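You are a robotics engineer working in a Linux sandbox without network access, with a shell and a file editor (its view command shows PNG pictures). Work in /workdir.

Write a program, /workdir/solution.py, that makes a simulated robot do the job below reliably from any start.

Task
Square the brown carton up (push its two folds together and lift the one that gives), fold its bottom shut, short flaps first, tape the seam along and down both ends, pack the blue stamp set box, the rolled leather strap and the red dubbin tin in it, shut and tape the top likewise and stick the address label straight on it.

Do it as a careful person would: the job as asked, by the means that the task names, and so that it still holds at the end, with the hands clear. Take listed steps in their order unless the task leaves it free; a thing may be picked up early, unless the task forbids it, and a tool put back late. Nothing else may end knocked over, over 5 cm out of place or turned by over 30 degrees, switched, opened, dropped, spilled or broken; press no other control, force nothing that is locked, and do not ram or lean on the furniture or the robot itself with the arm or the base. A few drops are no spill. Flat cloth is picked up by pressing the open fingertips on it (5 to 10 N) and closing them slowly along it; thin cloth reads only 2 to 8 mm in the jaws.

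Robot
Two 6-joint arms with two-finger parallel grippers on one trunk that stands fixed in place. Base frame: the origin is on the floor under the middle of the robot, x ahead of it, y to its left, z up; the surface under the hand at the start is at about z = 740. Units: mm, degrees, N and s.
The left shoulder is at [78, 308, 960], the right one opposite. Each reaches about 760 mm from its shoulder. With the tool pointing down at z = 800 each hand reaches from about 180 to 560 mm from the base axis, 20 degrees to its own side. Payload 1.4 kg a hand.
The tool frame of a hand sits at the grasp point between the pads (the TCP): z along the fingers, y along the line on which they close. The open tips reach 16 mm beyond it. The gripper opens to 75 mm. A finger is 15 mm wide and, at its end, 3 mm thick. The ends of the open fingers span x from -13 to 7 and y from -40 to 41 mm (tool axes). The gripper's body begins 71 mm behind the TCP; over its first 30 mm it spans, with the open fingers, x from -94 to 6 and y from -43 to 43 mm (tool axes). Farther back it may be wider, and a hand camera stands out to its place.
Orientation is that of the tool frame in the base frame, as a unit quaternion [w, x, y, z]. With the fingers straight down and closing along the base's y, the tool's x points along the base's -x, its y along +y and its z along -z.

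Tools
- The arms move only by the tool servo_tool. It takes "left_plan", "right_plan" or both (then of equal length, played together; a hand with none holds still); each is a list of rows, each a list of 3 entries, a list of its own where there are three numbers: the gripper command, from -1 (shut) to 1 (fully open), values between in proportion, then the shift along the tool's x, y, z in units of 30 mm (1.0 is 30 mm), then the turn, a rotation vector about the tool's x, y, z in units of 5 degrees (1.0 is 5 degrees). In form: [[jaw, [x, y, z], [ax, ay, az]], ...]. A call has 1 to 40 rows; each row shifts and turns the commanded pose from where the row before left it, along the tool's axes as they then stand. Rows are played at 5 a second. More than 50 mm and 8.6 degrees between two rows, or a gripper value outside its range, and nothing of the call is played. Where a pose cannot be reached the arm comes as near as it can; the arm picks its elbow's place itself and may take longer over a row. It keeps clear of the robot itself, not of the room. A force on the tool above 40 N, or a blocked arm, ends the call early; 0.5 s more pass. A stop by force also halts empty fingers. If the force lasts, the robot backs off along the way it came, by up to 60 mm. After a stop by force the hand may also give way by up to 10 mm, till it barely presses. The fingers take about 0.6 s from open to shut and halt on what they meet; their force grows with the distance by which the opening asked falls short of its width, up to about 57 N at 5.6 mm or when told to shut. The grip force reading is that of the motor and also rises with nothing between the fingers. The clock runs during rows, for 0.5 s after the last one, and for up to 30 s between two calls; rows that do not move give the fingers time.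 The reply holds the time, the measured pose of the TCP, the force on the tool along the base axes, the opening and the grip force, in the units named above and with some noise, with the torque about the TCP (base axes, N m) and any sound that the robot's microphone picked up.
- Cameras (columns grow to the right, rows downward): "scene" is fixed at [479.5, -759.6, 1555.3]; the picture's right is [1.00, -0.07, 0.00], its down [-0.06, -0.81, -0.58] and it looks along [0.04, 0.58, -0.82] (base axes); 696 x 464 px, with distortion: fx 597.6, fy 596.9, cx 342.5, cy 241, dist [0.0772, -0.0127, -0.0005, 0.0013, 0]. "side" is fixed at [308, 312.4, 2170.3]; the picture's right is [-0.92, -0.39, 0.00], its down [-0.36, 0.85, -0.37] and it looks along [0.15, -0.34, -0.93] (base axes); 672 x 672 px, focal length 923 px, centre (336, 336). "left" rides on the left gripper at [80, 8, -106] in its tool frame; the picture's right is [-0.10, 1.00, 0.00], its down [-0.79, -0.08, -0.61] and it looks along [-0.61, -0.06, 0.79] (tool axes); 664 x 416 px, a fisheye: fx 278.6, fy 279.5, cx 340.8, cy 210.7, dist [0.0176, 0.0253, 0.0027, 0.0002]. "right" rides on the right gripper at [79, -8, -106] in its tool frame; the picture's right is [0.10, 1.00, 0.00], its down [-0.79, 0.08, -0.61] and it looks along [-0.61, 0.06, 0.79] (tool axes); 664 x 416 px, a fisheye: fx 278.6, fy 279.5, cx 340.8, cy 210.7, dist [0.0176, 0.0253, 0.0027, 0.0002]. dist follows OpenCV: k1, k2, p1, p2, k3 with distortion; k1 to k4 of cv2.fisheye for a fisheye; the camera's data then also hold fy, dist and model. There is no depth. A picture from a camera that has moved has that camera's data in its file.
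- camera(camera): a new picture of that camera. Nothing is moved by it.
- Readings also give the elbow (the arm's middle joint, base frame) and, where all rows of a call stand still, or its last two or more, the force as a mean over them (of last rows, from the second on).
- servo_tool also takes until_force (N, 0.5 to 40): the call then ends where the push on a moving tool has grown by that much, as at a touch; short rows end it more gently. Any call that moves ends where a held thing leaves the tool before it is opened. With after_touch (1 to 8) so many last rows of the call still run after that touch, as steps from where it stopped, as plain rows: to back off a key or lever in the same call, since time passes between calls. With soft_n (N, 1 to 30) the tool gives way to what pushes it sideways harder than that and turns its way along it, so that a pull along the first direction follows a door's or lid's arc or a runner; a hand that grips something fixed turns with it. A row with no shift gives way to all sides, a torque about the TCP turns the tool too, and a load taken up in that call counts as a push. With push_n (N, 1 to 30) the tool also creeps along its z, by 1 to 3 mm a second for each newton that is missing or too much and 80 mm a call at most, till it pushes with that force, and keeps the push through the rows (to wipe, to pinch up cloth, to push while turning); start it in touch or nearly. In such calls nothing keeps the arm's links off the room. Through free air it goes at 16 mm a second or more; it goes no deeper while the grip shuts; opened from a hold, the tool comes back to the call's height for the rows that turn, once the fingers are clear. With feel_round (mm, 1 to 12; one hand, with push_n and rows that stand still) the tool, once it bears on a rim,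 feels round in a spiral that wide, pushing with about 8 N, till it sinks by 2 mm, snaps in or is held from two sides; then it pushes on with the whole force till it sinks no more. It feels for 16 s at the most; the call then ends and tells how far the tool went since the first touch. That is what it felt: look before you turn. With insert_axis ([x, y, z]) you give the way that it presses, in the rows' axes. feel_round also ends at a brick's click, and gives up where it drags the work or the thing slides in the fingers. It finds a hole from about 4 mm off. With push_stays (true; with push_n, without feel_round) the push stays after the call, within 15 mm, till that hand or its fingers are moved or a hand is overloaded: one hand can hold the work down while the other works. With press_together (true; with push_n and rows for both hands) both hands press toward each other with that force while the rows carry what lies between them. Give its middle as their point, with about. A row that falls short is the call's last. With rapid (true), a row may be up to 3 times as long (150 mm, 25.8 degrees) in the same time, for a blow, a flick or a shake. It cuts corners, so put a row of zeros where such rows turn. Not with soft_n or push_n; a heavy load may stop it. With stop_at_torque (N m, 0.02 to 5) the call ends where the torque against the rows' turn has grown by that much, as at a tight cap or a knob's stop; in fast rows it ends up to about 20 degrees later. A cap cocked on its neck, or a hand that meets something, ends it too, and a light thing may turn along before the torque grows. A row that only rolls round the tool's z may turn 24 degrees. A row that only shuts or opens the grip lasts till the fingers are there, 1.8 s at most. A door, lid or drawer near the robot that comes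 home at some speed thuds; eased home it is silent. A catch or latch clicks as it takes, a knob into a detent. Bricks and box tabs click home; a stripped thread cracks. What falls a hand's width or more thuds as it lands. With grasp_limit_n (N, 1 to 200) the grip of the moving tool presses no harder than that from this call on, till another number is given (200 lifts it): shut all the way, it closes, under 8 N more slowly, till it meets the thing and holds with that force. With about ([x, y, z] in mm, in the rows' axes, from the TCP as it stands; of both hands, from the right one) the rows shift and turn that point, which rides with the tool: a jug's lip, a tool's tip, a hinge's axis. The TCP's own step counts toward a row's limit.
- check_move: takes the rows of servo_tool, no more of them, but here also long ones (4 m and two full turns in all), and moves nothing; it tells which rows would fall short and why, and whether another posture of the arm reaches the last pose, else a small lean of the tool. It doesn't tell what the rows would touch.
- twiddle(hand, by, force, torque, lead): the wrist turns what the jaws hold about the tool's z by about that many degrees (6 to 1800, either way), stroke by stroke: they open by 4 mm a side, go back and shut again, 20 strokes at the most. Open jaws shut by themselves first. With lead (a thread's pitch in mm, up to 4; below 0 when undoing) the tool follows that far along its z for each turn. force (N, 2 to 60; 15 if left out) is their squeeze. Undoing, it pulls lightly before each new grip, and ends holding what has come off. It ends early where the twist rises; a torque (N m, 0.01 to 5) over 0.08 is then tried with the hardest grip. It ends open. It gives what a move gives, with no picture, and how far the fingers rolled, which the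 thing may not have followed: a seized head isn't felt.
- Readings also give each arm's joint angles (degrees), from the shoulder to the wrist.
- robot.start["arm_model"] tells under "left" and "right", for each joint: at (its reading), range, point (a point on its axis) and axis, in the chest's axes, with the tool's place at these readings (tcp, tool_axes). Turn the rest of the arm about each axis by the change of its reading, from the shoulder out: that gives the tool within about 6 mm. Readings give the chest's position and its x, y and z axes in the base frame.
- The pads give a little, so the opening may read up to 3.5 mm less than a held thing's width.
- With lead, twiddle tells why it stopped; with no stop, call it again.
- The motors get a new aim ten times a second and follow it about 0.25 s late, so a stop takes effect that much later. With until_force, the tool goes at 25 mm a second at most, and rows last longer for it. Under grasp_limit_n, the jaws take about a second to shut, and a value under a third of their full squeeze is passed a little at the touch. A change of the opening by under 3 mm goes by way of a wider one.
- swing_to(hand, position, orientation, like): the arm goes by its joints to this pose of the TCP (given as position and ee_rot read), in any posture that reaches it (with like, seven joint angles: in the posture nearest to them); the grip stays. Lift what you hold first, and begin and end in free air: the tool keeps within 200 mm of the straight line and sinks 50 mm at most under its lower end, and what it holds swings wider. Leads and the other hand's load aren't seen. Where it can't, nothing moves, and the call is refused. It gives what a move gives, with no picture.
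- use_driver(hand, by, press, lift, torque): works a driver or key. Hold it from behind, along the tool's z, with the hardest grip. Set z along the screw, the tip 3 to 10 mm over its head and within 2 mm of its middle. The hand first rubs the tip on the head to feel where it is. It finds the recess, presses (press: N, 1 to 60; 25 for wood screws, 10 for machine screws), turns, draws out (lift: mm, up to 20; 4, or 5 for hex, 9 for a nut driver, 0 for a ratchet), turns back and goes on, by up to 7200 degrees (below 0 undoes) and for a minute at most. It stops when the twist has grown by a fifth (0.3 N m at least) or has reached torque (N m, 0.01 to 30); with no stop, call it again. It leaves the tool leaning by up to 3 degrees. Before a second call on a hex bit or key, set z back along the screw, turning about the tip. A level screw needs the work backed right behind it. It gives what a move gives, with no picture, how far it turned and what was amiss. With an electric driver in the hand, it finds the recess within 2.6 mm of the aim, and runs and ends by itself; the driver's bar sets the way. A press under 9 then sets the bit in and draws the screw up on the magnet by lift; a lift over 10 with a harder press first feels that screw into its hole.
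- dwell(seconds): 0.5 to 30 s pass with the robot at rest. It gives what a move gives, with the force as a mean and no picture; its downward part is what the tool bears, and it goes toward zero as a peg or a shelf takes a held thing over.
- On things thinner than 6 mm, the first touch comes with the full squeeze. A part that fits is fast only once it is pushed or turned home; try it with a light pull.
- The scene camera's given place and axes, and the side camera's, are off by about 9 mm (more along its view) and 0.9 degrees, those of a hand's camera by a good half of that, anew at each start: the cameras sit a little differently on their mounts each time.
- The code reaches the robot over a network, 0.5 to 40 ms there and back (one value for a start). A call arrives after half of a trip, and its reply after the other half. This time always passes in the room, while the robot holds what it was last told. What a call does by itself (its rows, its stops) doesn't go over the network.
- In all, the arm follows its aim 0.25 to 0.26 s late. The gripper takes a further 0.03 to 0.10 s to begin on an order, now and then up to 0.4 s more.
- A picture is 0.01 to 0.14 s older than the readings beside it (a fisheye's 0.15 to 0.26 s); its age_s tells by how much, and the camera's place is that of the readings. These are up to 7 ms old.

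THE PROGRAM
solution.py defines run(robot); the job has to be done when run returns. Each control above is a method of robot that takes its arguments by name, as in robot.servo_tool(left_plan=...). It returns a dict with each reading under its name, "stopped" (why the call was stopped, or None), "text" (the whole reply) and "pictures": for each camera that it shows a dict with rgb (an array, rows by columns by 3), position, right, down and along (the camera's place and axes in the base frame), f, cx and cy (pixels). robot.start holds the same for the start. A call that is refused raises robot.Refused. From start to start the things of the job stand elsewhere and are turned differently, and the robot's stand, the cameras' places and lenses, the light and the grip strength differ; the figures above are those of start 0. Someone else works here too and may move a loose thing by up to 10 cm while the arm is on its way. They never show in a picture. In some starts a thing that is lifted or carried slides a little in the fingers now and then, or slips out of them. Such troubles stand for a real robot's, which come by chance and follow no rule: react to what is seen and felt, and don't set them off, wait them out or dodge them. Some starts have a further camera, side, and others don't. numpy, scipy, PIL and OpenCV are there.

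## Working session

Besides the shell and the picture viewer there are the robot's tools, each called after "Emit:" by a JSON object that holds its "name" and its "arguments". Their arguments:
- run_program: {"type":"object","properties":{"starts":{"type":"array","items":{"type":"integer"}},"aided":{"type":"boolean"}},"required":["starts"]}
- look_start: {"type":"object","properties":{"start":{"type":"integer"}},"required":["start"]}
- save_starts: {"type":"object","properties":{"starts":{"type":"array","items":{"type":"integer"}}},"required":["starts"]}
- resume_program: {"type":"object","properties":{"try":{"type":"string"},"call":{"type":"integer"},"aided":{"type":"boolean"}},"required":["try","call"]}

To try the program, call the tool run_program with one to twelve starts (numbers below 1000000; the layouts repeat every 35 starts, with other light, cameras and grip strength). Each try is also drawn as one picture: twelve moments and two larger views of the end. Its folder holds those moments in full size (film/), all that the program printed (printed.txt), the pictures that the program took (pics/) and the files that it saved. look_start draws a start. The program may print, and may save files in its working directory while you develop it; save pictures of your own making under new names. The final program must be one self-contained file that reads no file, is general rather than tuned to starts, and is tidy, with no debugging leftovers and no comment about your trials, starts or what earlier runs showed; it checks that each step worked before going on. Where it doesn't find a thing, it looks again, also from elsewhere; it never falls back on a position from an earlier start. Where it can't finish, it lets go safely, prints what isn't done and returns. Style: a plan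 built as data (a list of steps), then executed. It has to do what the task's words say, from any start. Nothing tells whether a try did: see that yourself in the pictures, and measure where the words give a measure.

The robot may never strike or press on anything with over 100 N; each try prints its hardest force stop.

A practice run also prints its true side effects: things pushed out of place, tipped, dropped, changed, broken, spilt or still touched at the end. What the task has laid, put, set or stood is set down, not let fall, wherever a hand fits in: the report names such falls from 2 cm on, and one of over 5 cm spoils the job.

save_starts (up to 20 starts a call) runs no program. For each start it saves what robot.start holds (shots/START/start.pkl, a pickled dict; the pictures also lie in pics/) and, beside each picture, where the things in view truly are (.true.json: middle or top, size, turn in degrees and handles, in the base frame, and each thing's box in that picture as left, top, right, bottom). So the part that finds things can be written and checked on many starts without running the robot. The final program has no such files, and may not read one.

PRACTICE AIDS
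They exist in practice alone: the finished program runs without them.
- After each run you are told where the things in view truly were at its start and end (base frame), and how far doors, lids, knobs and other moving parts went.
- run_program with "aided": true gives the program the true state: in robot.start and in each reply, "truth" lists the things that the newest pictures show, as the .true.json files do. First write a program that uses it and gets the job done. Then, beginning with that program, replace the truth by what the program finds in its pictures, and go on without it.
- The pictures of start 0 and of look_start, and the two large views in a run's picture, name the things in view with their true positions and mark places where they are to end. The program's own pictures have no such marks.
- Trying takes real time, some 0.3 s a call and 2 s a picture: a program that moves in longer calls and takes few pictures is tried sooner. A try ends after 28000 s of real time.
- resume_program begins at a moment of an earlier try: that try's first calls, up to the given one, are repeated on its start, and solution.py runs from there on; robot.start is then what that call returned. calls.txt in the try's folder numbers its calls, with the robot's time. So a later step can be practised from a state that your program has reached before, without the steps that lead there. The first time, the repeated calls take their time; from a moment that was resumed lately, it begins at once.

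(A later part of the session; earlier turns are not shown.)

```bash
cd /workdir; mkdir -p dev v; cat > dev/mont.py <<'E'
import sys, cv2, numpy as np
def mont(files, out, cols=4, w=480, labels=None):
    ims=[]
    for i,f in enumerate(files):
        im=cv2.imread(f) if isinstance(f,str) else f
        h=int(im.shape[0]*w/im.shape[1]); im=cv2.resize(im,(w,h),interpolation=cv2.INTER_AREA if w<im.shape[1] else cv2.INTER_CUBIC)
        if labels: cv2.putText(im,str(labels[i]),(4,16),0,0.55,(0,255,255),2)
        ims.append(im)
    H=max(i.shape[0] for i in ims)
    ims=[np.pad(i,((0,H-i.shape[0]),(0,0),(0,0))) for i in ims]
    while len(ims)%cols: ims.append(np.zeros_like(ims[0]))
    cv2.imwrite(out,np.vstack([np.hstack(ims[r:r+cols]) for r in range(0,len(ims),cols)]))
if __name__=='__main__':
    out,cols,w=sys.argv[1],int(sys.argv[2]),int(sys.argv[3]); fs=sys.argv[4:]
    mont(fs,out,cols,w,['/'.join(f.split('/')[-3:]).replace('pics/','').replace('.png','') for f in fs])
E
python3 dev/mont.py v/a.png 4 480 $(for i in 0 1 2 3 4 5 6 7 8 9 10 11; do echo shots/$i/pics/000_side.png; done)
python3 dev/mont.py v/b.png 4 480 $(for i in $(seq 0 19); do echo shots/$i/pics/000_scene.png; done)
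python3 - <<'E'
import json,pickle,glob
for s in range(35):
    d=pickle.load(open(f'shots/{s}/start.pkl','rb'))
    T={}
    for f in glob.glob(f'shots/{s}/pics/*.true.json'):
        for t in json.load(open(f))['things']: T[t['name']]=t
    print(s,d['left_position'],d['right_position'],d['chest position'],list(d['pictures']), d['pictures']['scene']['position'],d['pictures'].get('side',{}).get('position'))
    for n,t in T.items():
        if 'flap' in n or 'wall' in n: continue
        print('    ',n,t.get('centre',t.get('top')),t['size'],t['yaw'])
E
```

```text
0 [282.6, 422.0, 978.9] [287.6, -169.5, 984.4] [0.2, 0.1, 960.0] ['scene', 'right', 'left', 'side'] [ 479.5 -759.6 1555.3] [ 308.   312.4 2170.3]
     brown carton [484.0, -195.0, 742.0] [240.0, 101.0, 4.0] -86.0
     blue stamp set box [465.0, 79.0, 762.0] [110.0, 50.0, 36.0] -86.0
     brown carton inside [440.0, -198.0, 828.0] [228.0, 158.0] -86.0
     rolled leather strap [375.0, 116.0, 760.0] [52.0, 52.0, 32.0] -86.0
     red dubbin tin [380.0, 30.0, 764.0] [51.0, 51.0, 40.0] -86.0
     address label [594.0, 35.0, 815.0] [76.0, 114.0, 0.0] -93.0
     prize tray [419.0, 76.0, 746.0] [170.0, 180.0, 13.0] -86.0
1 [228.8, 493.6, 1020.1] [258.9, -86.3, 1023.9] [0.1, -0.0, 959.8] ['scene', 'right', 'left', 'side'] [ 253.5 -738.5 1433.4] [ 254.8  177.  1887.3]
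     brown carton [424.0, -41.0, 742.0] [240.0, 101.0, 4.0] -84.0
     blue stamp set box [429.0, 225.0, 762.0] [110.0, 50.0, 36.0] -90.0
     brown carton inside [380.0, -46.0, 828.0] [228.0, 158.0] -84.0
     rolled leather strap [341.0, 268.0, 760.0] [52.0, 52.0, 32.0] -90.0
     red dubbin tin [341.0, 182.0, 764.0] [51.0, 51.0, 40.0] -90.0
     address label [537.0, 193.0, 815.0] [76.0, 114.0, 0.0] -89.0
2 [269.2, 444.2, 983.0] [289.8, -165.3, 1029.2] [0.2, -0.1, 959.8] ['scene', 'right', 'left', 'side'] [ 747.8 -576.9 1590.7] [ 236.2  302.  1801.1]
     brown carton [387.0, -133.0, 742.0] [240.0, 101.0, 4.0] -70.0
     blue stamp set box [369.0, 128.0, 762.0] [110.0, 50.0, 36.0] -89.0
     brown carton inside [345.0, -148.0, 828.0] [228.0, 158.0] -70.0
     rolled leather strap [280.0, 169.0, 760.0] [52.0, 52.0, 32.0] -89.0
     red dubbin tin [282.0, 83.0, 764.0] [51.0, 51.0, 40.0] -89.0
     address label [488.0, 91.0, 815.0] [76.0, 114.0, 0.0] -84.0
3 [258.3, 468.0, 982.3] [309.2, -132.7, 985.0] [-0.0, -0.2, 960.0] ['scene', 'right', 'left', 'side'] [ 258.6  598.3 1666.3] [ 398.8  -70.6 1893.6]
     brown carton [524.0, -115.0, 742.0] [240.0, 101.0, 4.0] -85.0
     blue stamp set box [529.0, 175.0, 762.0] [110.0, 50.0, 36.0] -90.0
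     brown carton inside [479.0, -118.0, 828.0] [228.0, 158.0] -85.0
     rolled leather strap [441.0, 218.0, 760.0] [52.0, 52.0, 32.0] -90.0
     red dubbin tin [441.0, 132.0, 764.0] [51.0, 51.0, 40.0] -90.0
     address label [645.0, 162.0, 815.0] [76.0, 114.0, 0.0] -94.0
     prize tray [483.0, 175.0, 746.0] [170.0, 180.0, 13.0] -90.0
4 [267.0, 450.3, 1009.6] [304.0, -138.8, 984.3] [-0.2, 0.1, 959.9] ['scene', 'right', 'left', 'side'] [ 435.4 -810.  1460.2] [ 349.2  -57.5 1891.1]
     brown carton [477.0, -133.0, 742.0] [240.0, 101.0, 4.0] -102.0
     blue stamp set box [459.0, 113.0, 762.0] [110.0, 50.0, 36.0] -85.0
     brown carton inside [433.0, -124.0, 828.0] [228.0, 158.0] -102.0
     rolled leather strap [368.0, 148.0, 760.0] [52.0, 52.0, 32.0] -85.0
     red dubbin tin [376.0, 62.0, 764.0] [51.0, 51.0, 40.0] -85.0
     address label [630.0, 118.0, 815.0] [76.0, 114.0, 0.0] -105.0
     prize tray [414.0, 109.0, 746.0] [170.0, 180.0, 13.0] -85.0
5 [351.1, 254.6, 984.5] [271.6, -40.3, 984.7] [-0.2, 0.2, 960.1] ['scene', 'right', 'left', 'side'] [ 166.4 -600.  1488.2] [ 631.3 -280.5 1730.4]
     brown carton [424.0, -45.0, 742.0] [240.0, 101.0, 4.0] -90.0
     blue stamp set box [412.0, 210.0, 762.0] [110.0, 50.0, 36.0] -89.0
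     brown carton inside [379.0, -45.0, 828.0] [228.0, 158.0] -90.0
     rolled leather strap [323.0, 250.0, 760.0] [52.0, 52.0, 32.0] -89.0
     red dubbin tin [325.0, 164.0, 764.0] [51.0, 51.0, 40.0] -89.0
     address label [570.0, 238.0, 815.0] [76.0, 114.0, 0.0] -117.0
     prize tray [366.0, 208.0, 746.0] [170.0, 180.0, 13.0] -89.0
     label feeder [593.0, 226.0, 777.0] [120.0, 118.0, 75.0] -117.0
6 [316.3, 106.9, 984.7] [295.4, -156.5, 984.4] [0.1, -0.1, 959.9] ['scene', 'right', 'left', 'side'] [  79.1 -683.3 1495.9] [ 633.6 -195.3 1810.8]
     brown carton [437.0, -105.0, 742.0] [240.0, 101.0, 4.0] -95.0
     blue stamp set box [421.0, 127.0, 762.0] [110.0, 50.0, 36.0] -90.0
     brown carton inside [393.0, -101.0, 828.0] [228.0, 158.0] -95.0
     rolled leather strap [332.0, 169.0, 760.0] [52.0, 52.0, 32.0] -90.0
     red dubbin tin [333.0, 83.0, 764.0] [51.0, 51.0, 40.0] -90.0
     address label [566.0, 91.0, 815.0] [76.0, 114.0, 0.0] -100.0
     prize tray [375.0, 126.0, 746.0] [170.0, 180.0, 13.0] -90.0
7 [301.9, 144.7, 984.5] [301.0, -151.1, 1015.4] [-0.0, -0.1, 959.9] ['scene', 'right', 'left', 'side'] [ 410.  -767.5 1501.2] [ 623.8  188.9 1771.1]
     brown carton [481.0, -113.0, 742.0] [240.0, 101.0, 4.0] -70.0
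     blue stamp set box [459.0, 179.0, 762.0] [110.0, 50.0, 36.0] -88.0
     brown carton inside [439.0, -128.0, 828.0] [228.0, 158.0] -70.0
     rolled leather strap [369.0, 219.0, 760.0] [52.0, 52.0, 32.0] -88.0
     red dubbin tin [372.0, 133.0, 764.0] [51.0, 51.0, 40.0] -88.0
     address label [632.0, 158.0, 815.0] [76.0, 114.0, 0.0] -103.0
     prize tray [413.0, 178.0, 746.0] [170.0, 180.0, 13.0] -88.0
8 [338.8, 206.4, 984.1] [308.2, -131.8, 984.5] [-0.1, 0.1, 959.8] ['scene', 'right', 'left', 'side'] [ 325.  -614.5 1623.3] [ 107.9  -13.2 2109.7]
     brown carton [476.0, -83.0, 742.0] [240.0, 101.0, 4.0] -89.0
     blue stamp set box [472.0, 154.0, 762.0] [110.0, 50.0, 36.0] -91.0
     brown carton inside [431.0, -83.0, 828.0] [228.0, 158.0] -89.0
     rolled leather strap [385.0, 198.0, 760.0] [52.0, 52.0, 32.0] -91.0
     red dubbin tin [383.0, 112.0, 764.0] [51.0, 51.0, 40.0] -91.0
     address label [626.0, 178.0, 815.0] [76.0, 114.0, 0.0] -92.0
     prize tray [426.0, 154.0, 746.0] [170.0, 180.0, 13.0] -91.0
9 [312.5, 124.0, 984.3] [340.0, -200.7, 984.4] [0.0, 0.2, 959.9] ['scene', 'right', 'left', 'side'] [   21.7 -1008.5  1604.3] [ 247.1   48.6 1729.1]
     brown carton [419.0, -134.0, 742.0] [240.0, 101.0, 4.0] -85.0
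     blue stamp set box [420.0, 111.0, 762.0] [110.0, 50.0, 36.0] -90.0
     brown carton inside [374.0, -138.0, 828.0] [228.0, 158.0] -85.0
     rolled leather strap [332.0, 154.0, 760.0] [52.0, 52.0, 32.0] -90.0
     red dubbin tin [332.0, 68.0, 764.0] [51.0, 51.0, 40.0] -90.0
     address label [580.0, 79.0, 815.0] [76.0, 114.0, 0.0] -87.0
     prize tray [374.0, 111.0, 746.0] [170.0, 180.0, 13.0] -90.0
10 [285.1, 173.5, 1024.9] [270.0, -42.1, 984.6] [0.0, -0.0, 959.9] ['scene', 'right', 'left', 'side'] [ 467.9  551.6 1544.3] [ 410.1 -222.7 1745.1]
     brown carton [481.0, -21.0, 742.0] [240.0, 101.0, 4.0] -108.0
     blue stamp set box [479.0, 225.0, 762.0] [110.0, 50.0, 36.0] -90.0
     brown carton inside [438.0, -8.0, 828.0] [228.0, 158.0] -108.0
     rolled leather strap [391.0, 268.0, 760.0] [52.0, 52.0, 32.0] -90.0
     red dubbin tin [391.0, 182.0, 764.0] [51.0, 51.0, 40.0] -90.0
     address label [605.0, 215.0, 815.0] [76.0, 114.0, 0.0] -83.0
     prize tray [433.0, 225.0, 746.0] [170.0, 180.0, 13.0] -90.0
     label feeder [630.0, 218.0, 777.0] [120.0, 118.0, 75.0] -83.0
11 [318.5, 105.6, 984.3] [332.3, -214.9, 984.4] [0.1, -0.1, 960.1] ['scene', 'right', 'left', 'side'] [  126.7 -1032.1  1696.7] [ 246.1   17.7 1733. ]
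     brown carton [438.0, -179.0, 742.0] [240.0, 101.0, 4.0] -97.0
     blue stamp set box [427.0, 68.0, 762.0] [110.0, 50.0, 36.0] -92.0
     brown carton inside [393.0, -174.0, 828.0] [228.0, 158.0] -97.0
     rolled leather strap [340.0, 113.0, 760.0] [52.0, 52.0, 32.0] -92.0
     red dubbin tin [338.0, 28.0, 764.0] [51.0, 51.0, 40.0] -92.0
     address label [552.0, 37.0, 815.0] [76.0, 114.0, 0.0] -78.0
     prize tray [381.0, 69.0, 746.0] [170.0, 180.0, 13.0] -92.0
12 [253.9, 465.2, 1012.0] [261.3, -82.3, 984.1] [0.2, -0.1, 960.1] ['scene', 'right', 'left', 'side'] [ 279.1  621.3 1645.2] [ 281.7 -293.4 1808.9]
     brown carton [434.0, -118.0, 742.0] [240.0, 101.0, 4.0] -106.0
     blue stamp set box [415.0, 169.0, 762.0] [110.0, 50.0, 36.0] -93.0
     brown carton inside [391.0, -106.0, 828.0] [228.0, 158.0] -106.0
     rolled leather strap [330.0, 217.0, 760.0] [52.0, 52.0, 32.0] -93.0
     red dubbin tin [325.0, 131.0, 764.0] [51.0, 51.0, 40.0] -93.0
     address label [559.0, 151.0, 815.0] [76.0, 114.0, 0.0] -128.0
     prize tray [370.0, 172.0, 746.0] [170.0, 180.0, 13.0] -93.0
     label feeder [580.0, 135.0, 777.0] [120.0, 118.0, 75.0] -128.0
13 [306.5, 137.5, 984.3] [294.6, -158.1, 984.5] [0.0, 0.1, 959.9] ['scene', 'right', 'left', 'side'] [ -44.3 -918.3 1648.6] [ 212.5 -381.2 2078.9]
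     brown carton [475.0, -114.0, 742.0] [240.0, 101.0, 4.0] -82.0
     blue stamp set box [465.0, 117.0, 762.0] [110.0, 50.0, 36.0] -96.0
     brown carton inside [431.0, -121.0, 828.0] [228.0, 158.0] -82.0
     rolled leather strap [383.0, 170.0, 760.0] [52.0, 52.0, 32.0] -96.0
     red dubbin tin [373.0, 84.0, 764.0] [51.0, 51.0, 40.0] -96.0
     address label [596.0, 82.0, 815.0] [76.0, 114.0, 0.0] -93.0
     prize tray [420.0, 122.0, 746.0] [170.0, 180.0, 13.0] -96.0
14 [270.3, 442.0, 1015.4] [308.3, -129.0, 984.8] [0.2, 0.0, 959.9] ['scene', 'right', 'left', 'side'] [ 215.7  553.3 1664.9] [  83.3  -34.2 2172.4]
     brown carton [385.0, -134.0, 742.0] [240.0, 101.0, 4.0] -92.0
     blue stamp set box [376.0, 107.0, 762.0] [110.0, 50.0, 36.0] -89.0
     brown carton inside [341.0, -133.0, 828.0] [228.0, 158.0] -92.0
     rolled leather strap [287.0, 149.0, 760.0] [52.0, 52.0, 32.0] -89.0
     red dubbin tin [288.0, 63.0, 764.0] [51.0, 51.0, 40.0] -89.0
     address label [532.0, 84.0, 815.0] [76.0, 114.0, 0.0] -89.0
     prize tray [330.0, 106.0, 746.0] [170.0, 180.0, 13.0] -89.0
     label feeder [558.0, 85.0, 777.0] [120.0, 118.0, 75.0] -89.0
15 [270.7, 443.4, 983.3] [296.0, -153.9, 984.4] [0.0, 0.0, 960.3] ['scene', 'right', 'left', 'side'] [ 568.2 -811.4 1490.3] [ 670.6   -3.7 1893.8]
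     brown carton [485.0, -168.0, 742.0] [240.0, 101.0, 4.0] -102.0
     blue stamp set box [479.0, 125.0, 762.0] [110.0, 50.0, 36.0] -90.0
     brown carton inside [442.0, -159.0, 828.0] [228.0, 158.0] -102.0
     rolled leather strap [391.0, 168.0, 760.0] [52.0, 52.0, 32.0] -90.0
     red dubbin tin [391.0, 82.0, 764.0] [51.0, 51.0, 40.0] -90.0
     address label [606.0, 110.0, 815.0] [76.0, 114.0, 0.0] -72.0
16 [283.1, 423.2, 981.0] [340.8, -200.7, 984.5] [-0.0, -0.1, 960.0] ['scene', 'right', 'left', 'side'] [  -4.5 -691.2 1409.3] [ 343.9 -289.9 1854.5]
     brown carton [518.0, -211.0, 742.0] [240.0, 101.0, 4.0] -86.0
     blue stamp set box [528.0, 68.0, 762.0] [110.0, 50.0, 36.0] -91.0
     brown carton inside [474.0, -215.0, 828.0] [228.0, 158.0] -86.0
     rolled leather strap [440.0, 112.0, 760.0] [52.0, 52.0, 32.0] -91.0
     red dubbin tin [439.0, 26.0, 764.0] [51.0, 51.0, 40.0] -91.0
     address label [686.0, 65.0, 815.0] [76.0, 114.0, 0.0] -69.0
     prize tray [482.0, 69.0, 746.0] [170.0, 180.0, 13.0] -91.0
17 [298.9, 394.9, 981.2] [328.8, -284.4, 1021.3] [0.0, -0.1, 960.0] ['scene', 'right', 'left', 'side'] [   4.1  383.4 1653.5] [ 149.8 -108.  2205. ]
     brown carton [433.0, -236.0, 742.0] [240.0, 101.0, 4.0] -89.0
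     blue stamp set box [411.0, 14.0, 762.0] [110.0, 50.0, 36.0] -84.0
     brown carton inside [388.0, -237.0, 828.0] [228.0, 158.0] -89.0
     rolled leather strap [319.0, 48.0, 760.0] [52.0, 52.0, 32.0] -84.0
     red dubbin tin [327.0, -37.0, 764.0] [51.0, 51.0, 40.0] -84.0
     address label [552.0, 23.0, 815.0] [76.0, 114.0, 0.0] -88.0
     prize tray [365.0, 10.0, 746.0] [170.0, 180.0, 13.0] -84.0
     red tape gun [489.0, -616.0, 769.0] [307.0, 125.0, 58.0] 23.0
18 [270.9, 442.7, 982.9] [302.5, -140.3, 1009.4] [-0.1, -0.0, 960.1] ['scene', 'right', 'left', 'side'] [ 201.8 -777.5 1490.3] [ 208.2  246.2 1866.6]
     brown carton [378.0, -141.0, 742.0] [240.0, 101.0, 4.0] -90.0
     blue stamp set box [373.0, 119.0, 762.0] [110.0, 50.0, 36.0] -90.0
     brown carton inside [333.0, -141.0, 828.0] [228.0, 158.0] -90.0
     rolled leather strap [285.0, 162.0, 760.0] [52.0, 52.0, 32.0] -90.0
     red dubbin tin [286.0, 76.0, 764.0] [51.0, 51.0, 40.0] -90.0
     address label [509.0, 85.0, 815.0] [76.0, 114.0, 0.0] -90.0
19 [281.6, 427.8, 983.5] [327.4, -221.1, 1006.0] [0.0, -0.1, 959.7] ['scene', 'right', 'left', 'side'] [  88.2  497.5 1606.4] [ 398.  -373.8 1846.7]
     brown carton [527.0, -202.0, 742.0] [240.0, 101.0, 4.0] -107.0
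     blue stamp set box [514.0, 73.0, 762.0] [110.0, 50.0, 36.0] -83.0
     brown carton inside [484.0, -189.0, 828.0] [228.0, 158.0] -107.0
     rolled leather strap [421.0, 104.0, 760.0] [52.0, 52.0, 32.0] -83.0
     red dubbin tin [432.0, 19.0, 764.0] [51.0, 51.0, 40.0] -83.0
     address label [624.0, 72.0, 815.0] [76.0, 114.0, 0.0] -92.0
     prize tray [468.0, 67.0, 746.0] [170.0, 180.0, 13.0] -83.0
20 [282.2, 429.9, 982.7] [331.5, -215.2, 984.1] [0.1, 0.0, 960.0] ['scene', 'right', 'left', 'side'] [ 184.9  447.3 1696.8] [ 372.7 -164.1 1867.6]
     brown carton [478.0, -173.0, 742.0] [240.0, 101.0, 4.0] -80.0
     blue stamp set box [479.0, 75.0, 762.0] [110.0, 50.0, 36.0] -90.0
     brown carton inside [434.0, -180.0, 828.0] [228.0, 158.0] -80.0
     rolled leather strap [391.0, 118.0, 760.0] [52.0, 52.0, 32.0] -90.0
     red dubbin tin [391.0, 32.0, 764.0] [51.0, 51.0, 40.0] -90.0
     address label [625.0, 37.0, 815.0] [76.0, 114.0, 0.0] -89.0
     prize tray [433.0, 75.0, 746.0] [170.0, 180.0, 13.0] -90.0
21 [284.2, 421.3, 981.8] [318.6, -233.5, 984.3] [0.2, 0.1, 959.8] ['scene', 'right', 'left', 'side'] [ 617.1 -892.8 1460.4] [ 324.  -272.2 1872.1]
     brown carton [530.0, -219.0, 742.0] [240.0, 101.0, 4.0] -101.0
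     blue stamp set box [521.0, 53.0, 762.0] [110.0, 50.0, 36.0] -93.0
     brown carton inside [486.0, -210.0, 828.0] [228.0, 158.0] -101.0
     rolled leather strap [436.0, 101.0, 760.0] [52.0, 52.0, 32.0] -93.0
     red dubbin tin [431.0, 15.0, 764.0] [51.0, 51.0, 40.0] -93.0
     address label [665.0, 54.0, 815.0] [76.0, 114.0, 0.0] -65.0
22 [288.9, 413.4, 981.3] [315.1, -238.7, 984.4] [0.1, 0.1, 960.0] ['scene', 'right', 'left', 'side'] [ 185.  -677.9 1616.9] [ 362.6  227.9 1849. ]
     brown carton [421.0, -222.0, 742.0] [240.0, 101.0, 4.0] -102.0
     blue stamp set box [420.0, 69.0, 762.0] [110.0, 50.0, 36.0] -92.0
     brown carton inside [377.0, -213.0, 828.0] [228.0, 158.0] -102.0
     rolled leather strap [334.0, 116.0, 760.0] [52.0, 52.0, 32.0] -92.0
     red dubbin tin [330.0, 30.0, 764.0] [51.0, 51.0, 40.0] -92.0
     address label [580.0, 70.0, 815.0] [76.0, 114.0, 0.0] -105.0
23 [290.5, 164.5, 984.3] [307.8, -131.1, 984.8] [-0.2, 0.3, 960.0] ['scene', 'right', 'left', 'side'] [ 340.9  540.9 1432.7] [ 460.8  -70.8 1754.3]
     brown carton [529.0, -81.0, 742.0] [240.0, 101.0, 4.0] -97.0
     blue stamp set box [519.0, 160.0, 762.0] [110.0, 50.0, 36.0] -83.0
     brown carton inside [485.0, -76.0, 828.0] [228.0, 158.0] -97.0
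     rolled leather strap [426.0, 193.0, 760.0] [52.0, 52.0, 32.0] -83.0
     red dubbin tin [437.0, 107.0, 764.0] [51.0, 51.0, 40.0] -83.0
     address label [666.0, 140.0, 815.0] [76.0, 114.0, 0.0] -114.0
     prize tray [473.0, 155.0, 746.0] [170.0, 180.0, 13.0] -83.0
24 [318.9, 106.1, 984.6] [294.4, -157.8, 984.4] [-0.1, -0.1, 960.0] ['scene', 'right', 'left', 'side'] [ 355.6 -861.5 1452.3] [ 686.9 -220.2 1813.1]
     brown carton [469.0, -106.0, 742.0] [240.0, 101.0, 4.0] -95.0
     blue stamp set box [479.0, 125.0, 762.0] [110.0, 50.0, 36.0] -90.0
     brown carton inside [424.0, -102.0, 828.0] [228.0, 158.0] -95.0
     rolled leather strap [391.0, 168.0, 760.0] [52.0, 52.0, 32.0] -90.0
     red dubbin tin [391.0, 82.0, 764.0] [51.0, 51.0, 40.0] -90.0
     address label [640.0, 95.0, 815.0] [76.0, 114.0, 0.0] -111.0
     prize tray [433.0, 125.0, 746.0] [170.0, 180.0, 13.0] -90.0
25 [236.4, 488.0, 983.1] [269.4, -51.8, 984.5] [-0.0, 0.1, 960.0] ['scene', 'right', 'left', 'side'] [ 492.5 -686.5 1553.7] [ 311.1    8.8 1887.6]
     brown carton [522.0, -31.0, 742.0] [240.0, 101.0, 4.0] -92.0
     blue stamp set box [514.0, 201.0, 762.0] [110.0, 50.0, 36.0] -93.0
     brown carton inside [478.0, -30.0, 828.0] [228.0, 158.0] -92.0
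     rolled leather strap [429.0, 249.0, 760.0] [52.0, 52.0, 32.0] -93.0
     red dubbin tin [423.0, 163.0, 764.0] [51.0, 51.0, 40.0] -93.0
     address label [673.0, 169.0, 815.0] [76.0, 114.0, 0.0] -97.0
     prize tray [468.0, 204.0, 746.0] [170.0, 180.0, 13.0] -93.0
26 [297.6, 154.6, 984.2] [261.9, -79.5, 984.6] [0.0, 0.1, 960.1] ['scene', 'right', 'left', 'side'] [ 494.9  532.4 1513.8] [ 349.3  -79.9 1759.3]
     brown carton [469.0, -97.0, 742.0] [240.0, 101.0, 4.0] -95.0
     blue stamp set box [465.0, 163.0, 762.0] [110.0, 50.0, 36.0] -94.0
     brown carton inside [425.0, -94.0, 828.0] [228.0, 158.0] -95.0
     rolled leather strap [380.0, 212.0, 760.0] [52.0, 52.0, 32.0] -94.0
     red dubbin tin [374.0, 126.0, 764.0] [51.0, 51.0, 40.0] -94.0
     address label [600.0, 163.0, 815.0] [76.0, 114.0, 0.0] -101.0
     prize tray [419.0, 166.0, 746.0] [170.0, 180.0, 13.0] -94.0
     label feeder [626.0, 158.0, 777.0] [120.0, 118.0, 75.0] -101.0
27 [268.2, 445.5, 982.5] [305.7, -134.7, 984.8] [-0.2, 0.1, 959.9] ['scene', 'right', 'left', 'side'] [  67.9 -683.4 1524.1] [ 726.    62.  1878.7]
     brown carton [431.0, -134.0, 742.0] [240.0, 101.0, 4.0] -88.0
     blue stamp set box [419.0, 110.0, 762.0] [110.0, 50.0, 36.0] -97.0
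     brown carton inside [386.0, -136.0, 828.0] [228.0, 158.0] -88.0
     rolled leather strap [336.0, 163.0, 760.0] [52.0, 52.0, 32.0] -97.0
     red dubbin tin [326.0, 78.0, 764.0] [51.0, 51.0, 40.0] -97.0
     address label [565.0, 87.0, 815.0] [76.0, 114.0, 0.0] -67.0
28 [297.6, 395.0, 983.1] [273.8, -191.5, 1027.8] [0.0, -0.0, 960.0] ['scene', 'right', 'left', 'side'] [ 123.7 -854.5 1465.5] [ 278.6 -288.5 1897.4]
     brown carton [420.0, -227.0, 742.0] [240.0, 101.0, 4.0] -79.0
     blue stamp set box [415.0, 21.0, 762.0] [110.0, 50.0, 36.0] -85.0
     brown carton inside [376.0, -236.0, 828.0] [228.0, 158.0] -79.0
     rolled leather strap [324.0, 56.0, 760.0] [52.0, 52.0, 32.0] -85.0
     red dubbin tin [332.0, -30.0, 764.0] [51.0, 51.0, 40.0] -85.0
     address label [560.0, 1.0, 815.0] [76.0, 114.0, 0.0] -106.0
     prize tray [369.0, 17.0, 746.0] [170.0, 180.0, 13.0] -85.0
29 [314.7, 111.9, 984.8] [301.9, -142.8, 984.6] [-0.0, 0.1, 960.0] ['scene', 'right', 'left', 'side'] [ 399.  -744.5 1582.4] [ 397.2  -66.8 1795.7]
     blue stamp set box [506.0, 67.0, 762.0] [110.0, 50.0, 36.0] -92.0
     brown carton inside [479.0, -176.0, 828.0] [228.0, 158.0] -80.0
     rolled leather strap [420.0, 114.0, 760.0] [52.0, 52.0, 32.0] -92.0
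     red dubbin tin [417.0, 28.0, 764.0] [51.0, 51.0, 40.0] -92.0
     address label [684.0, 35.0, 815.0] [76.0, 114.0, 0.0] -111.0
     prize tray [460.0, 69.0, 746.0] [170.0, 180.0, 13.0] -92.0
30 [298.5, 394.5, 981.2] [309.6, -245.6, 984.5] [-0.3, -0.0, 959.9] ['scene', 'right', 'left', 'side'] [  85.3  376.1 1699.8] [ 321.5 -157.5 1888.1]
     brown carton [428.0, -244.0, 742.0] [240.0, 101.0, 4.0] -105.0
     blue stamp set box [414.0, 11.0, 762.0] [110.0, 50.0, 36.0] -89.0
     brown carton inside [385.0, -233.0, 828.0] [228.0, 158.0] -105.0
     rolled leather strap [326.0, 53.0, 760.0] [52.0, 52.0, 32.0] -89.0
     red dubbin tin [327.0, -33.0, 764.0] [51.0, 51.0, 40.0] -89.0
     address label [581.0, 16.0, 815.0] [76.0, 114.0, 0.0] -98.0
     prize tray [368.0, 11.0, 746.0] [170.0, 180.0, 13.0] -89.0
     label feeder [606.0, 12.0, 777.0] [120.0, 118.0, 75.0] -98.0
31 [267.0, 65.4, 984.5] [301.6, -143.5, 1007.1] [0.0, 0.1, 960.0] ['scene', 'right', 'left', 'side'] [ -29.3 -930.4 1725.6] [ -28.5 -157.5 2059.6]
     brown carton [375.0, -132.0, 742.0] [240.0, 101.0, 4.0] -85.0
     blue stamp set box [355.0, 99.0, 762.0] [110.0, 50.0, 36.0] -91.0
     brown carton inside [331.0, -136.0, 828.0] [228.0, 158.0] -85.0
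     rolled leather strap [268.0, 144.0, 760.0] [52.0, 52.0, 32.0] -91.0
     red dubbin tin [267.0, 58.0, 764.0] [51.0, 51.0, 40.0] -91.0
     address label [536.0, 76.0, 815.0] [76.0, 114.0, 0.0] -97.0
     prize tray [309.0, 100.0, 746.0] [170.0, 180.0, 13.0] -91.0
32 [273.5, 30.1, 984.4] [281.7, -182.4, 1031.2] [-0.1, -0.0, 960.0] ['scene', 'right', 'left', 'side'] [   8.  -802.2 1399.2] [ 589.  -154.3 1790.8]
     brown carton [382.0, -183.0, 742.0] [240.0, 101.0, 4.0] -93.0
     blue stamp set box [377.0, 51.0, 762.0] [110.0, 50.0, 36.0] -91.0
     brown carton inside [338.0, -181.0, 828.0] [228.0, 158.0] -93.0
     rolled leather strap [290.0, 96.0, 760.0] [52.0, 52.0, 32.0] -91.0
     red dubbin tin [288.0, 10.0, 764.0] [51.0, 51.0, 40.0] -91.0
     address label [504.0, 73.0, 815.0] [76.0, 114.0, 0.0] -98.0
     prize tray [331.0, 52.0, 746.0] [170.0, 180.0, 13.0] -91.0
     label feeder [530.0, 69.0, 777.0] [120.0, 118.0, 75.0] -98.0
33 [310.7, 121.4, 984.7] [304.5, -137.6, 1014.3] [-0.1, -0.0, 960.1] ['scene', 'right', 'left', 'side'] [ 313.  -783.5 1509. ] [ 747.5 -357.2 1759.7]
     brown carton [476.0, -141.0, 742.0] [240.0, 101.0, 4.0] -84.0
     blue stamp set box [471.0, 122.0, 762.0] [110.0, 50.0, 36.0] -86.0
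     brown carton inside [431.0, -146.0, 828.0] [228.0, 158.0] -84.0
     rolled leather strap [380.0, 158.0, 760.0] [52.0, 52.0, 32.0] -86.0
     red dubbin tin [387.0, 72.0, 764.0] [51.0, 51.0, 40.0] -86.0
     address label [605.0, 125.0, 815.0] [76.0, 114.0, 0.0] -82.0
     prize tray [426.0, 118.0, 746.0] [170.0, 180.0, 13.0] -86.0
     label feeder [631.0, 128.0, 777.0] [120.0, 118.0, 75.0] -82.0
34 [284.1, 420.6, 983.6] [339.1, -202.8, 984.3] [0.0, 0.1, 960.1] ['scene', 'right', 'left', 'side'] [  57.3  388.9 1707.3] [ 104.6 -197.7 1837.8]
     brown carton [437.0, -187.0, 742.0] [240.0, 101.0, 4.0] -85.0
     blue stamp set box [409.0, 59.0, 762.0] [110.0, 50.0, 36.0] -93.0
     brown carton inside [393.0, -191.0, 828.0] [228.0, 158.0] -85.0
     rolled leather strap [324.0, 107.0, 760.0] [52.0, 52.0, 32.0] -93.0
     red dubbin tin [319.0, 21.0, 764.0] [51.0, 51.0, 40.0] -93.0
     address label [571.0, 86.0, 815.0] [76.0, 114.0, 0.0] -126.0
     prize tray [363.0, 61.0, 746.0] [170.0, 180.0, 13.0] -93.0
     label feeder [592.0, 71.0, 777.0] [120.0, 118.0, 75.0] -126.0
```

View /workdir/v/a.png

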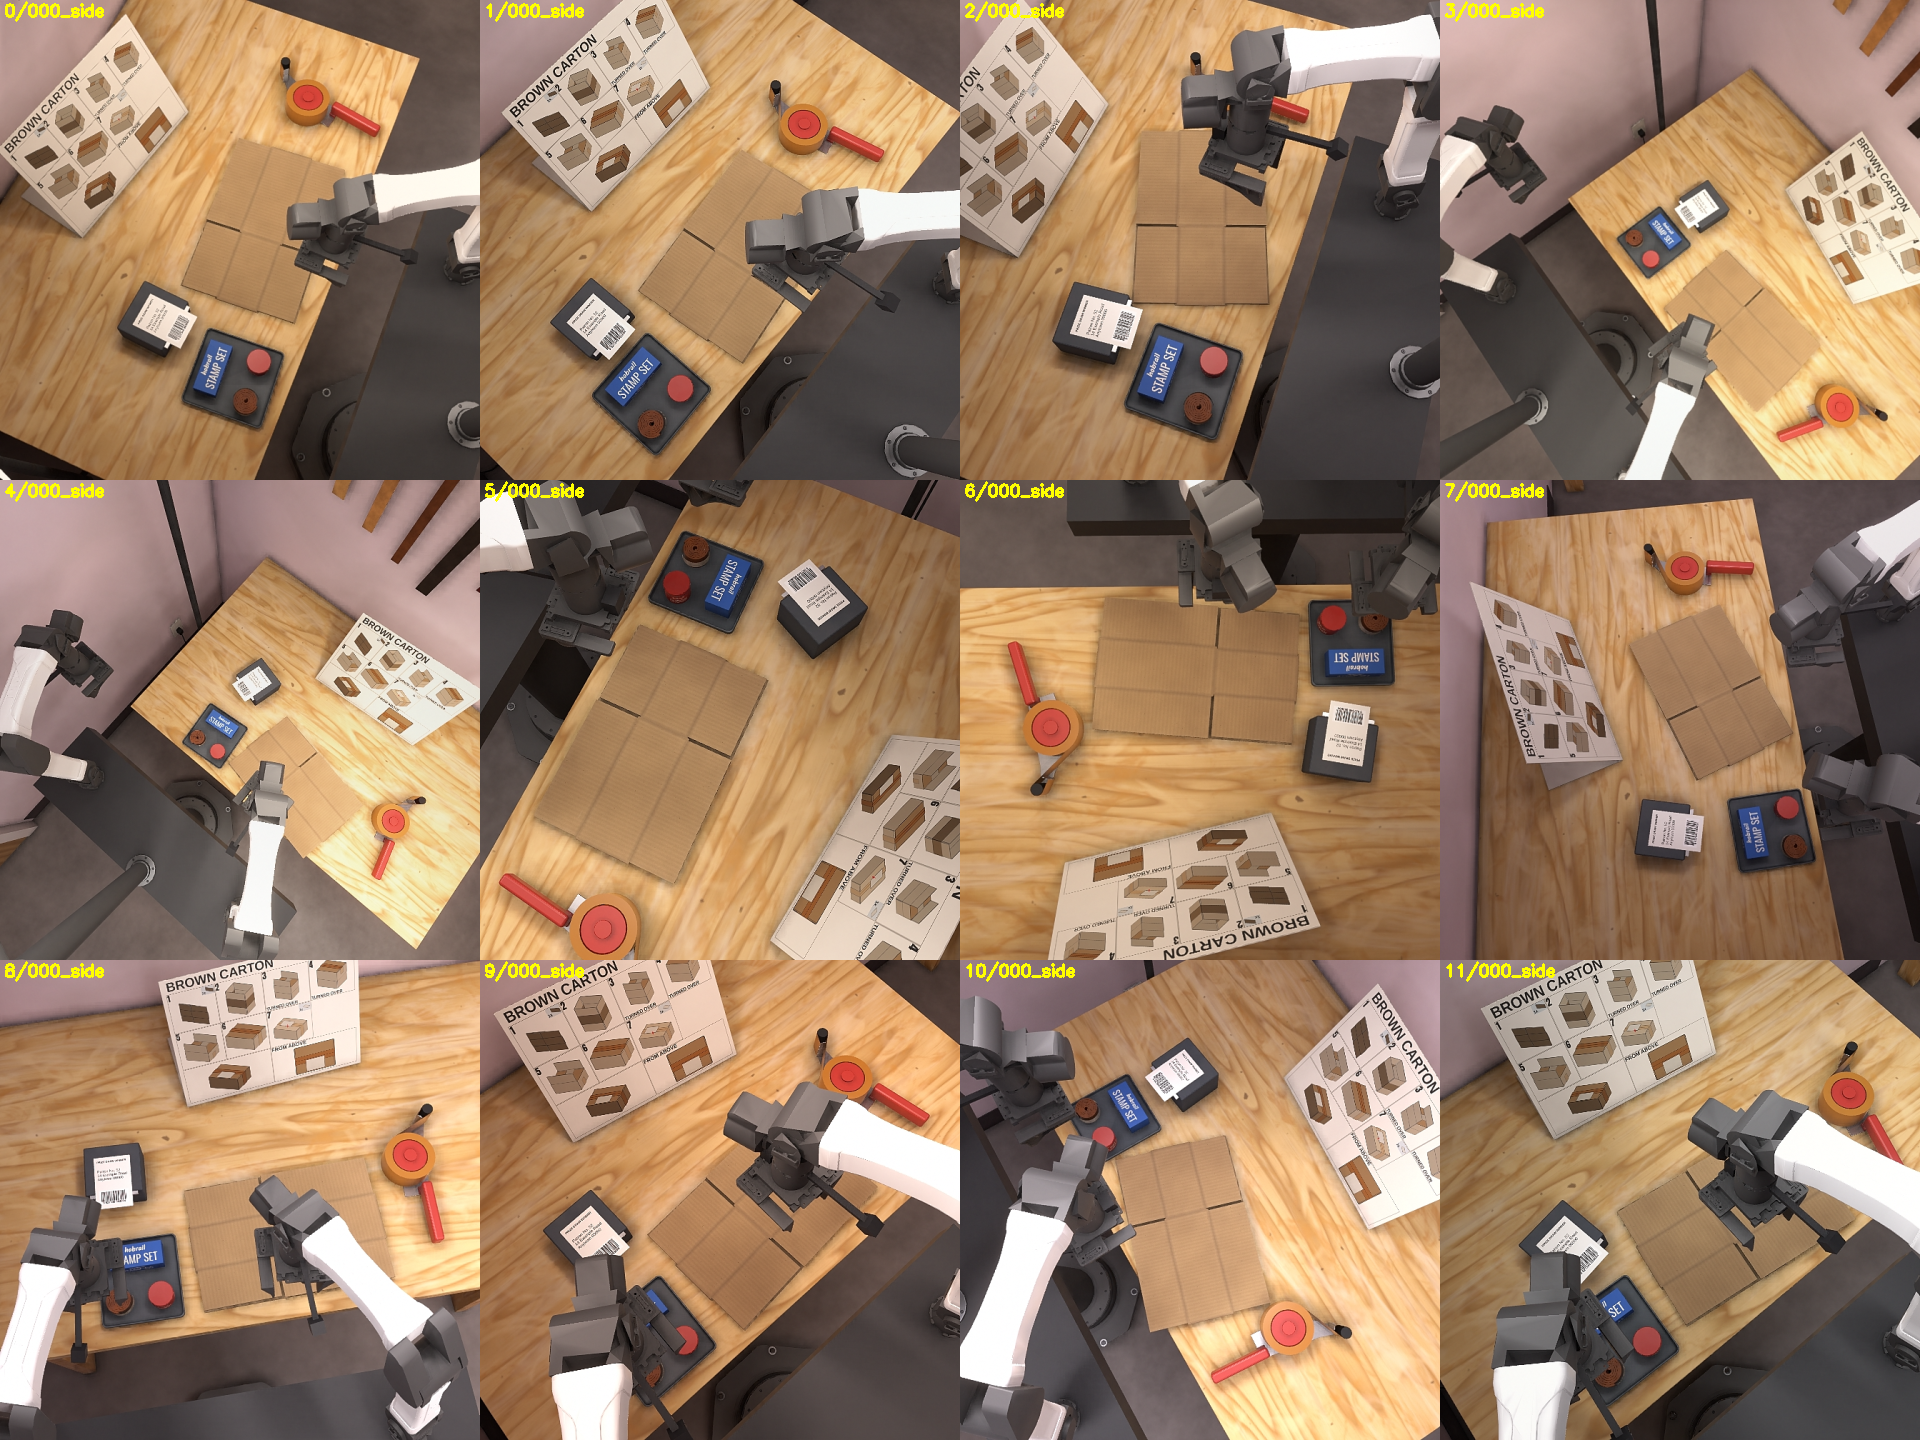

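View /workdir/v/b.png

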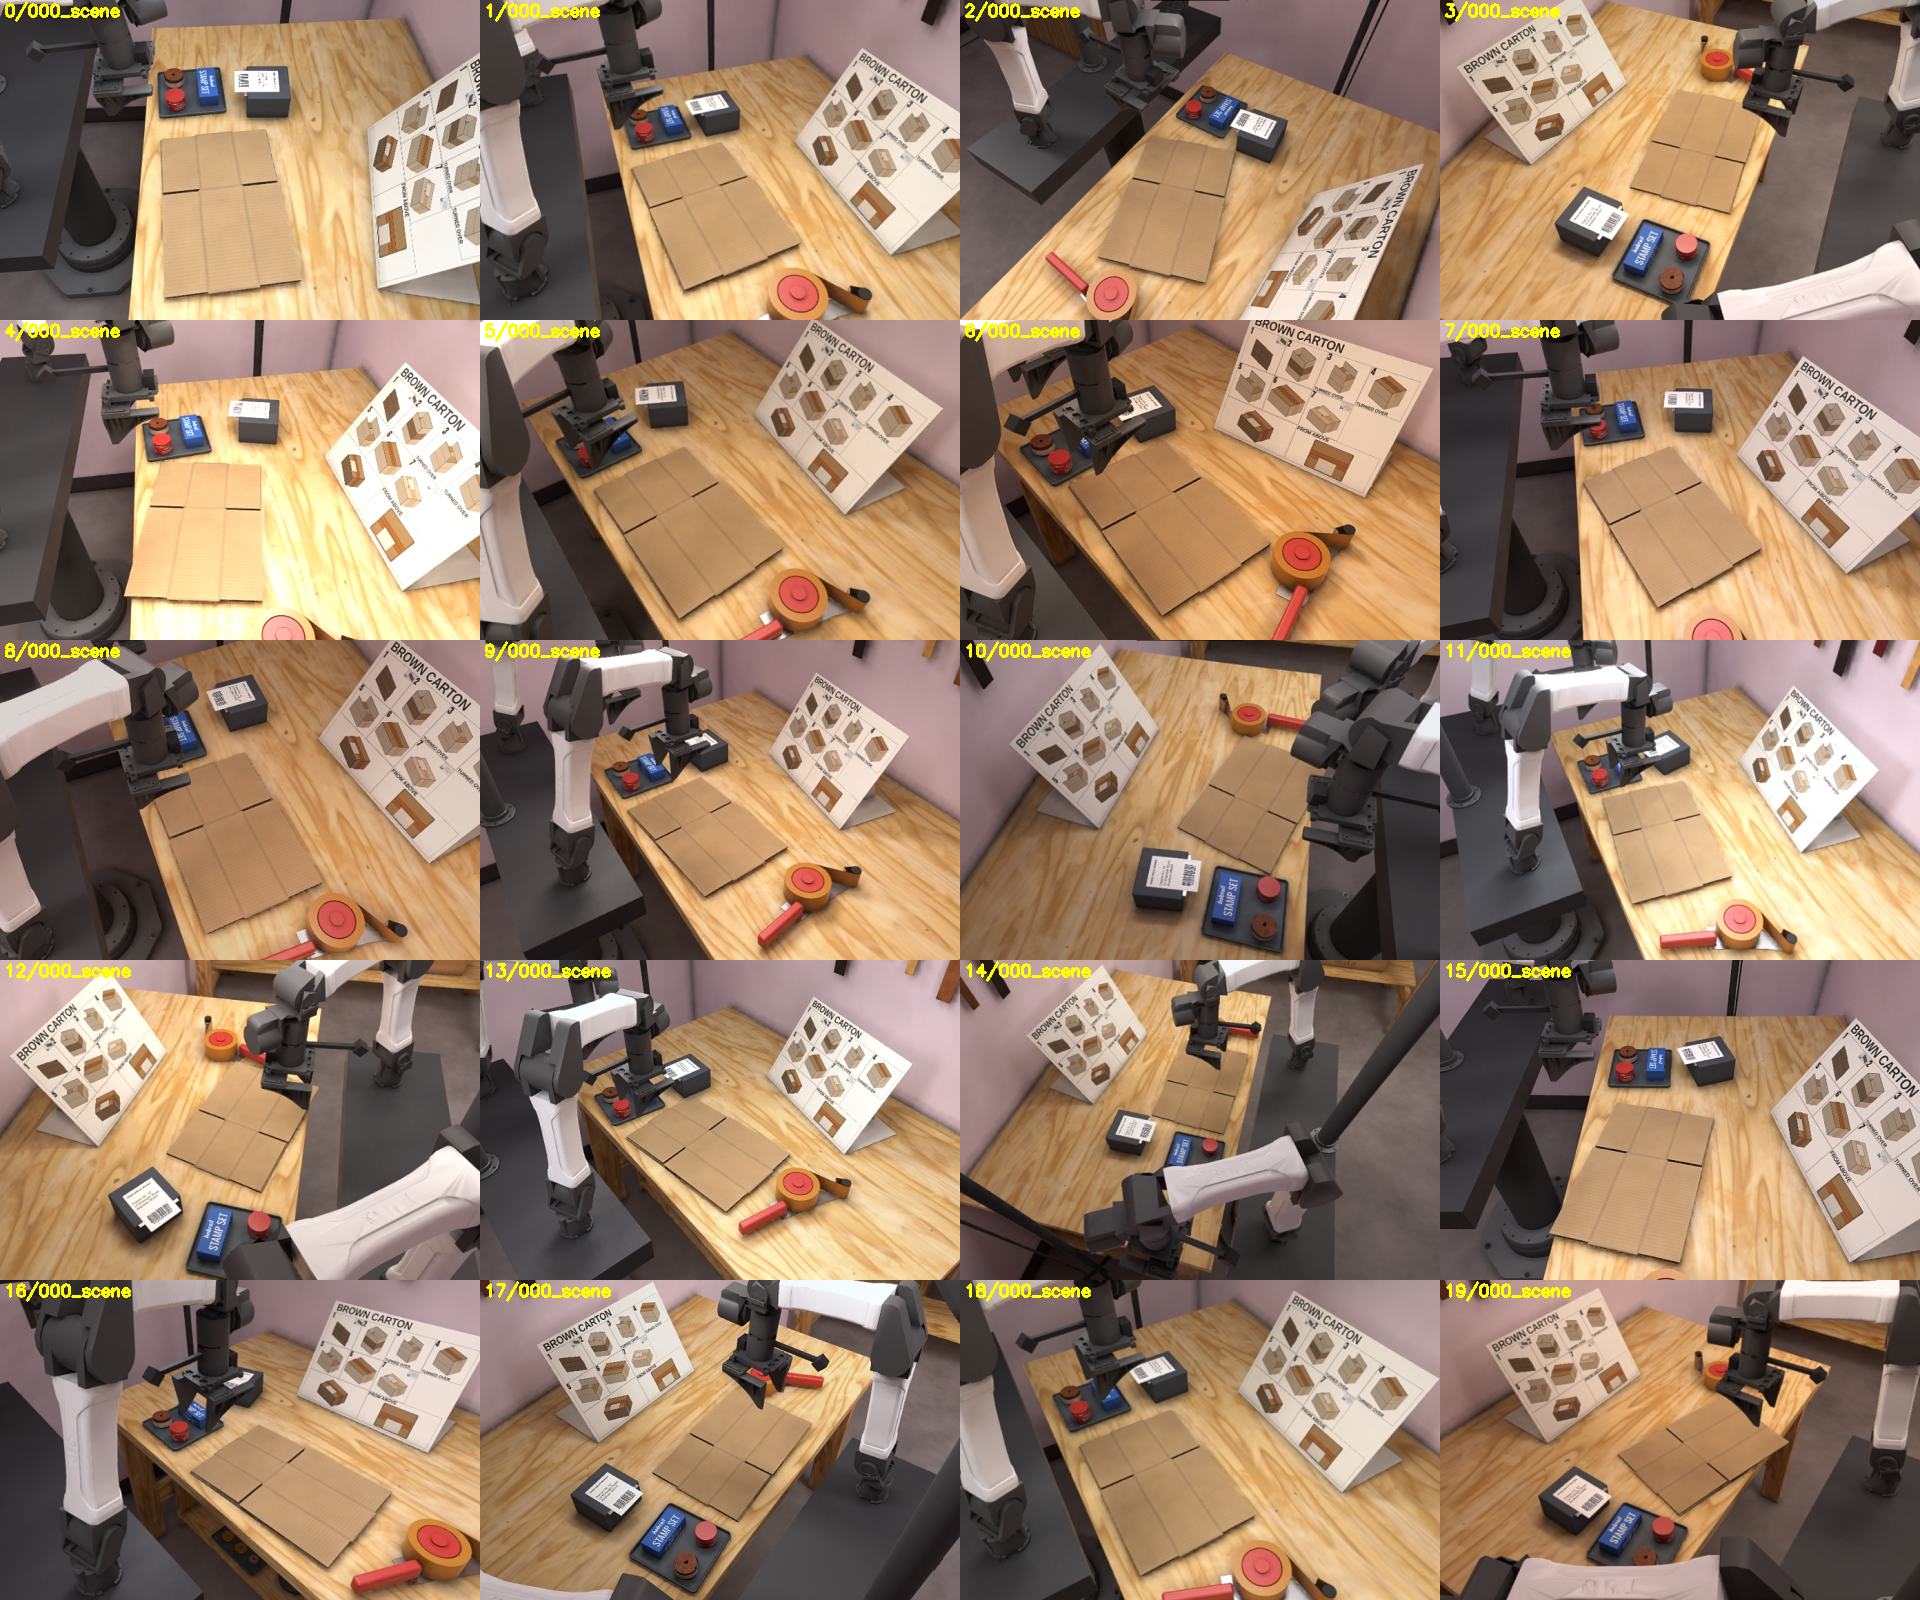

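```bash
cd /workdir; python3 - <<'E'
import cv2,numpy as np
def crop(f,x0,y0,x1,y1,s):
    im=cv2.imread(f)[y0:y1,x0:x1]; return cv2.resize(im,None,fx=s,fy=s,interpolation=cv2.INTER_CUBIC)
a=crop('shots/6/pics/000_scene.png',360,0,696,270,3.5)
b=crop('shots/6/pics/000_scene.png',420,260,620,464,4)
c=crop('shots/6/pics/000_side.png',30,200,230,460,4)
d=crop('shots/10/pics/000_side.png',330,440,570,620,4)
import sys; sys.path.insert(0,'dev')
from mont import mont
mont([a,b,c,d],'v/a.png',2,900)
E
```

```text
(no output)
```

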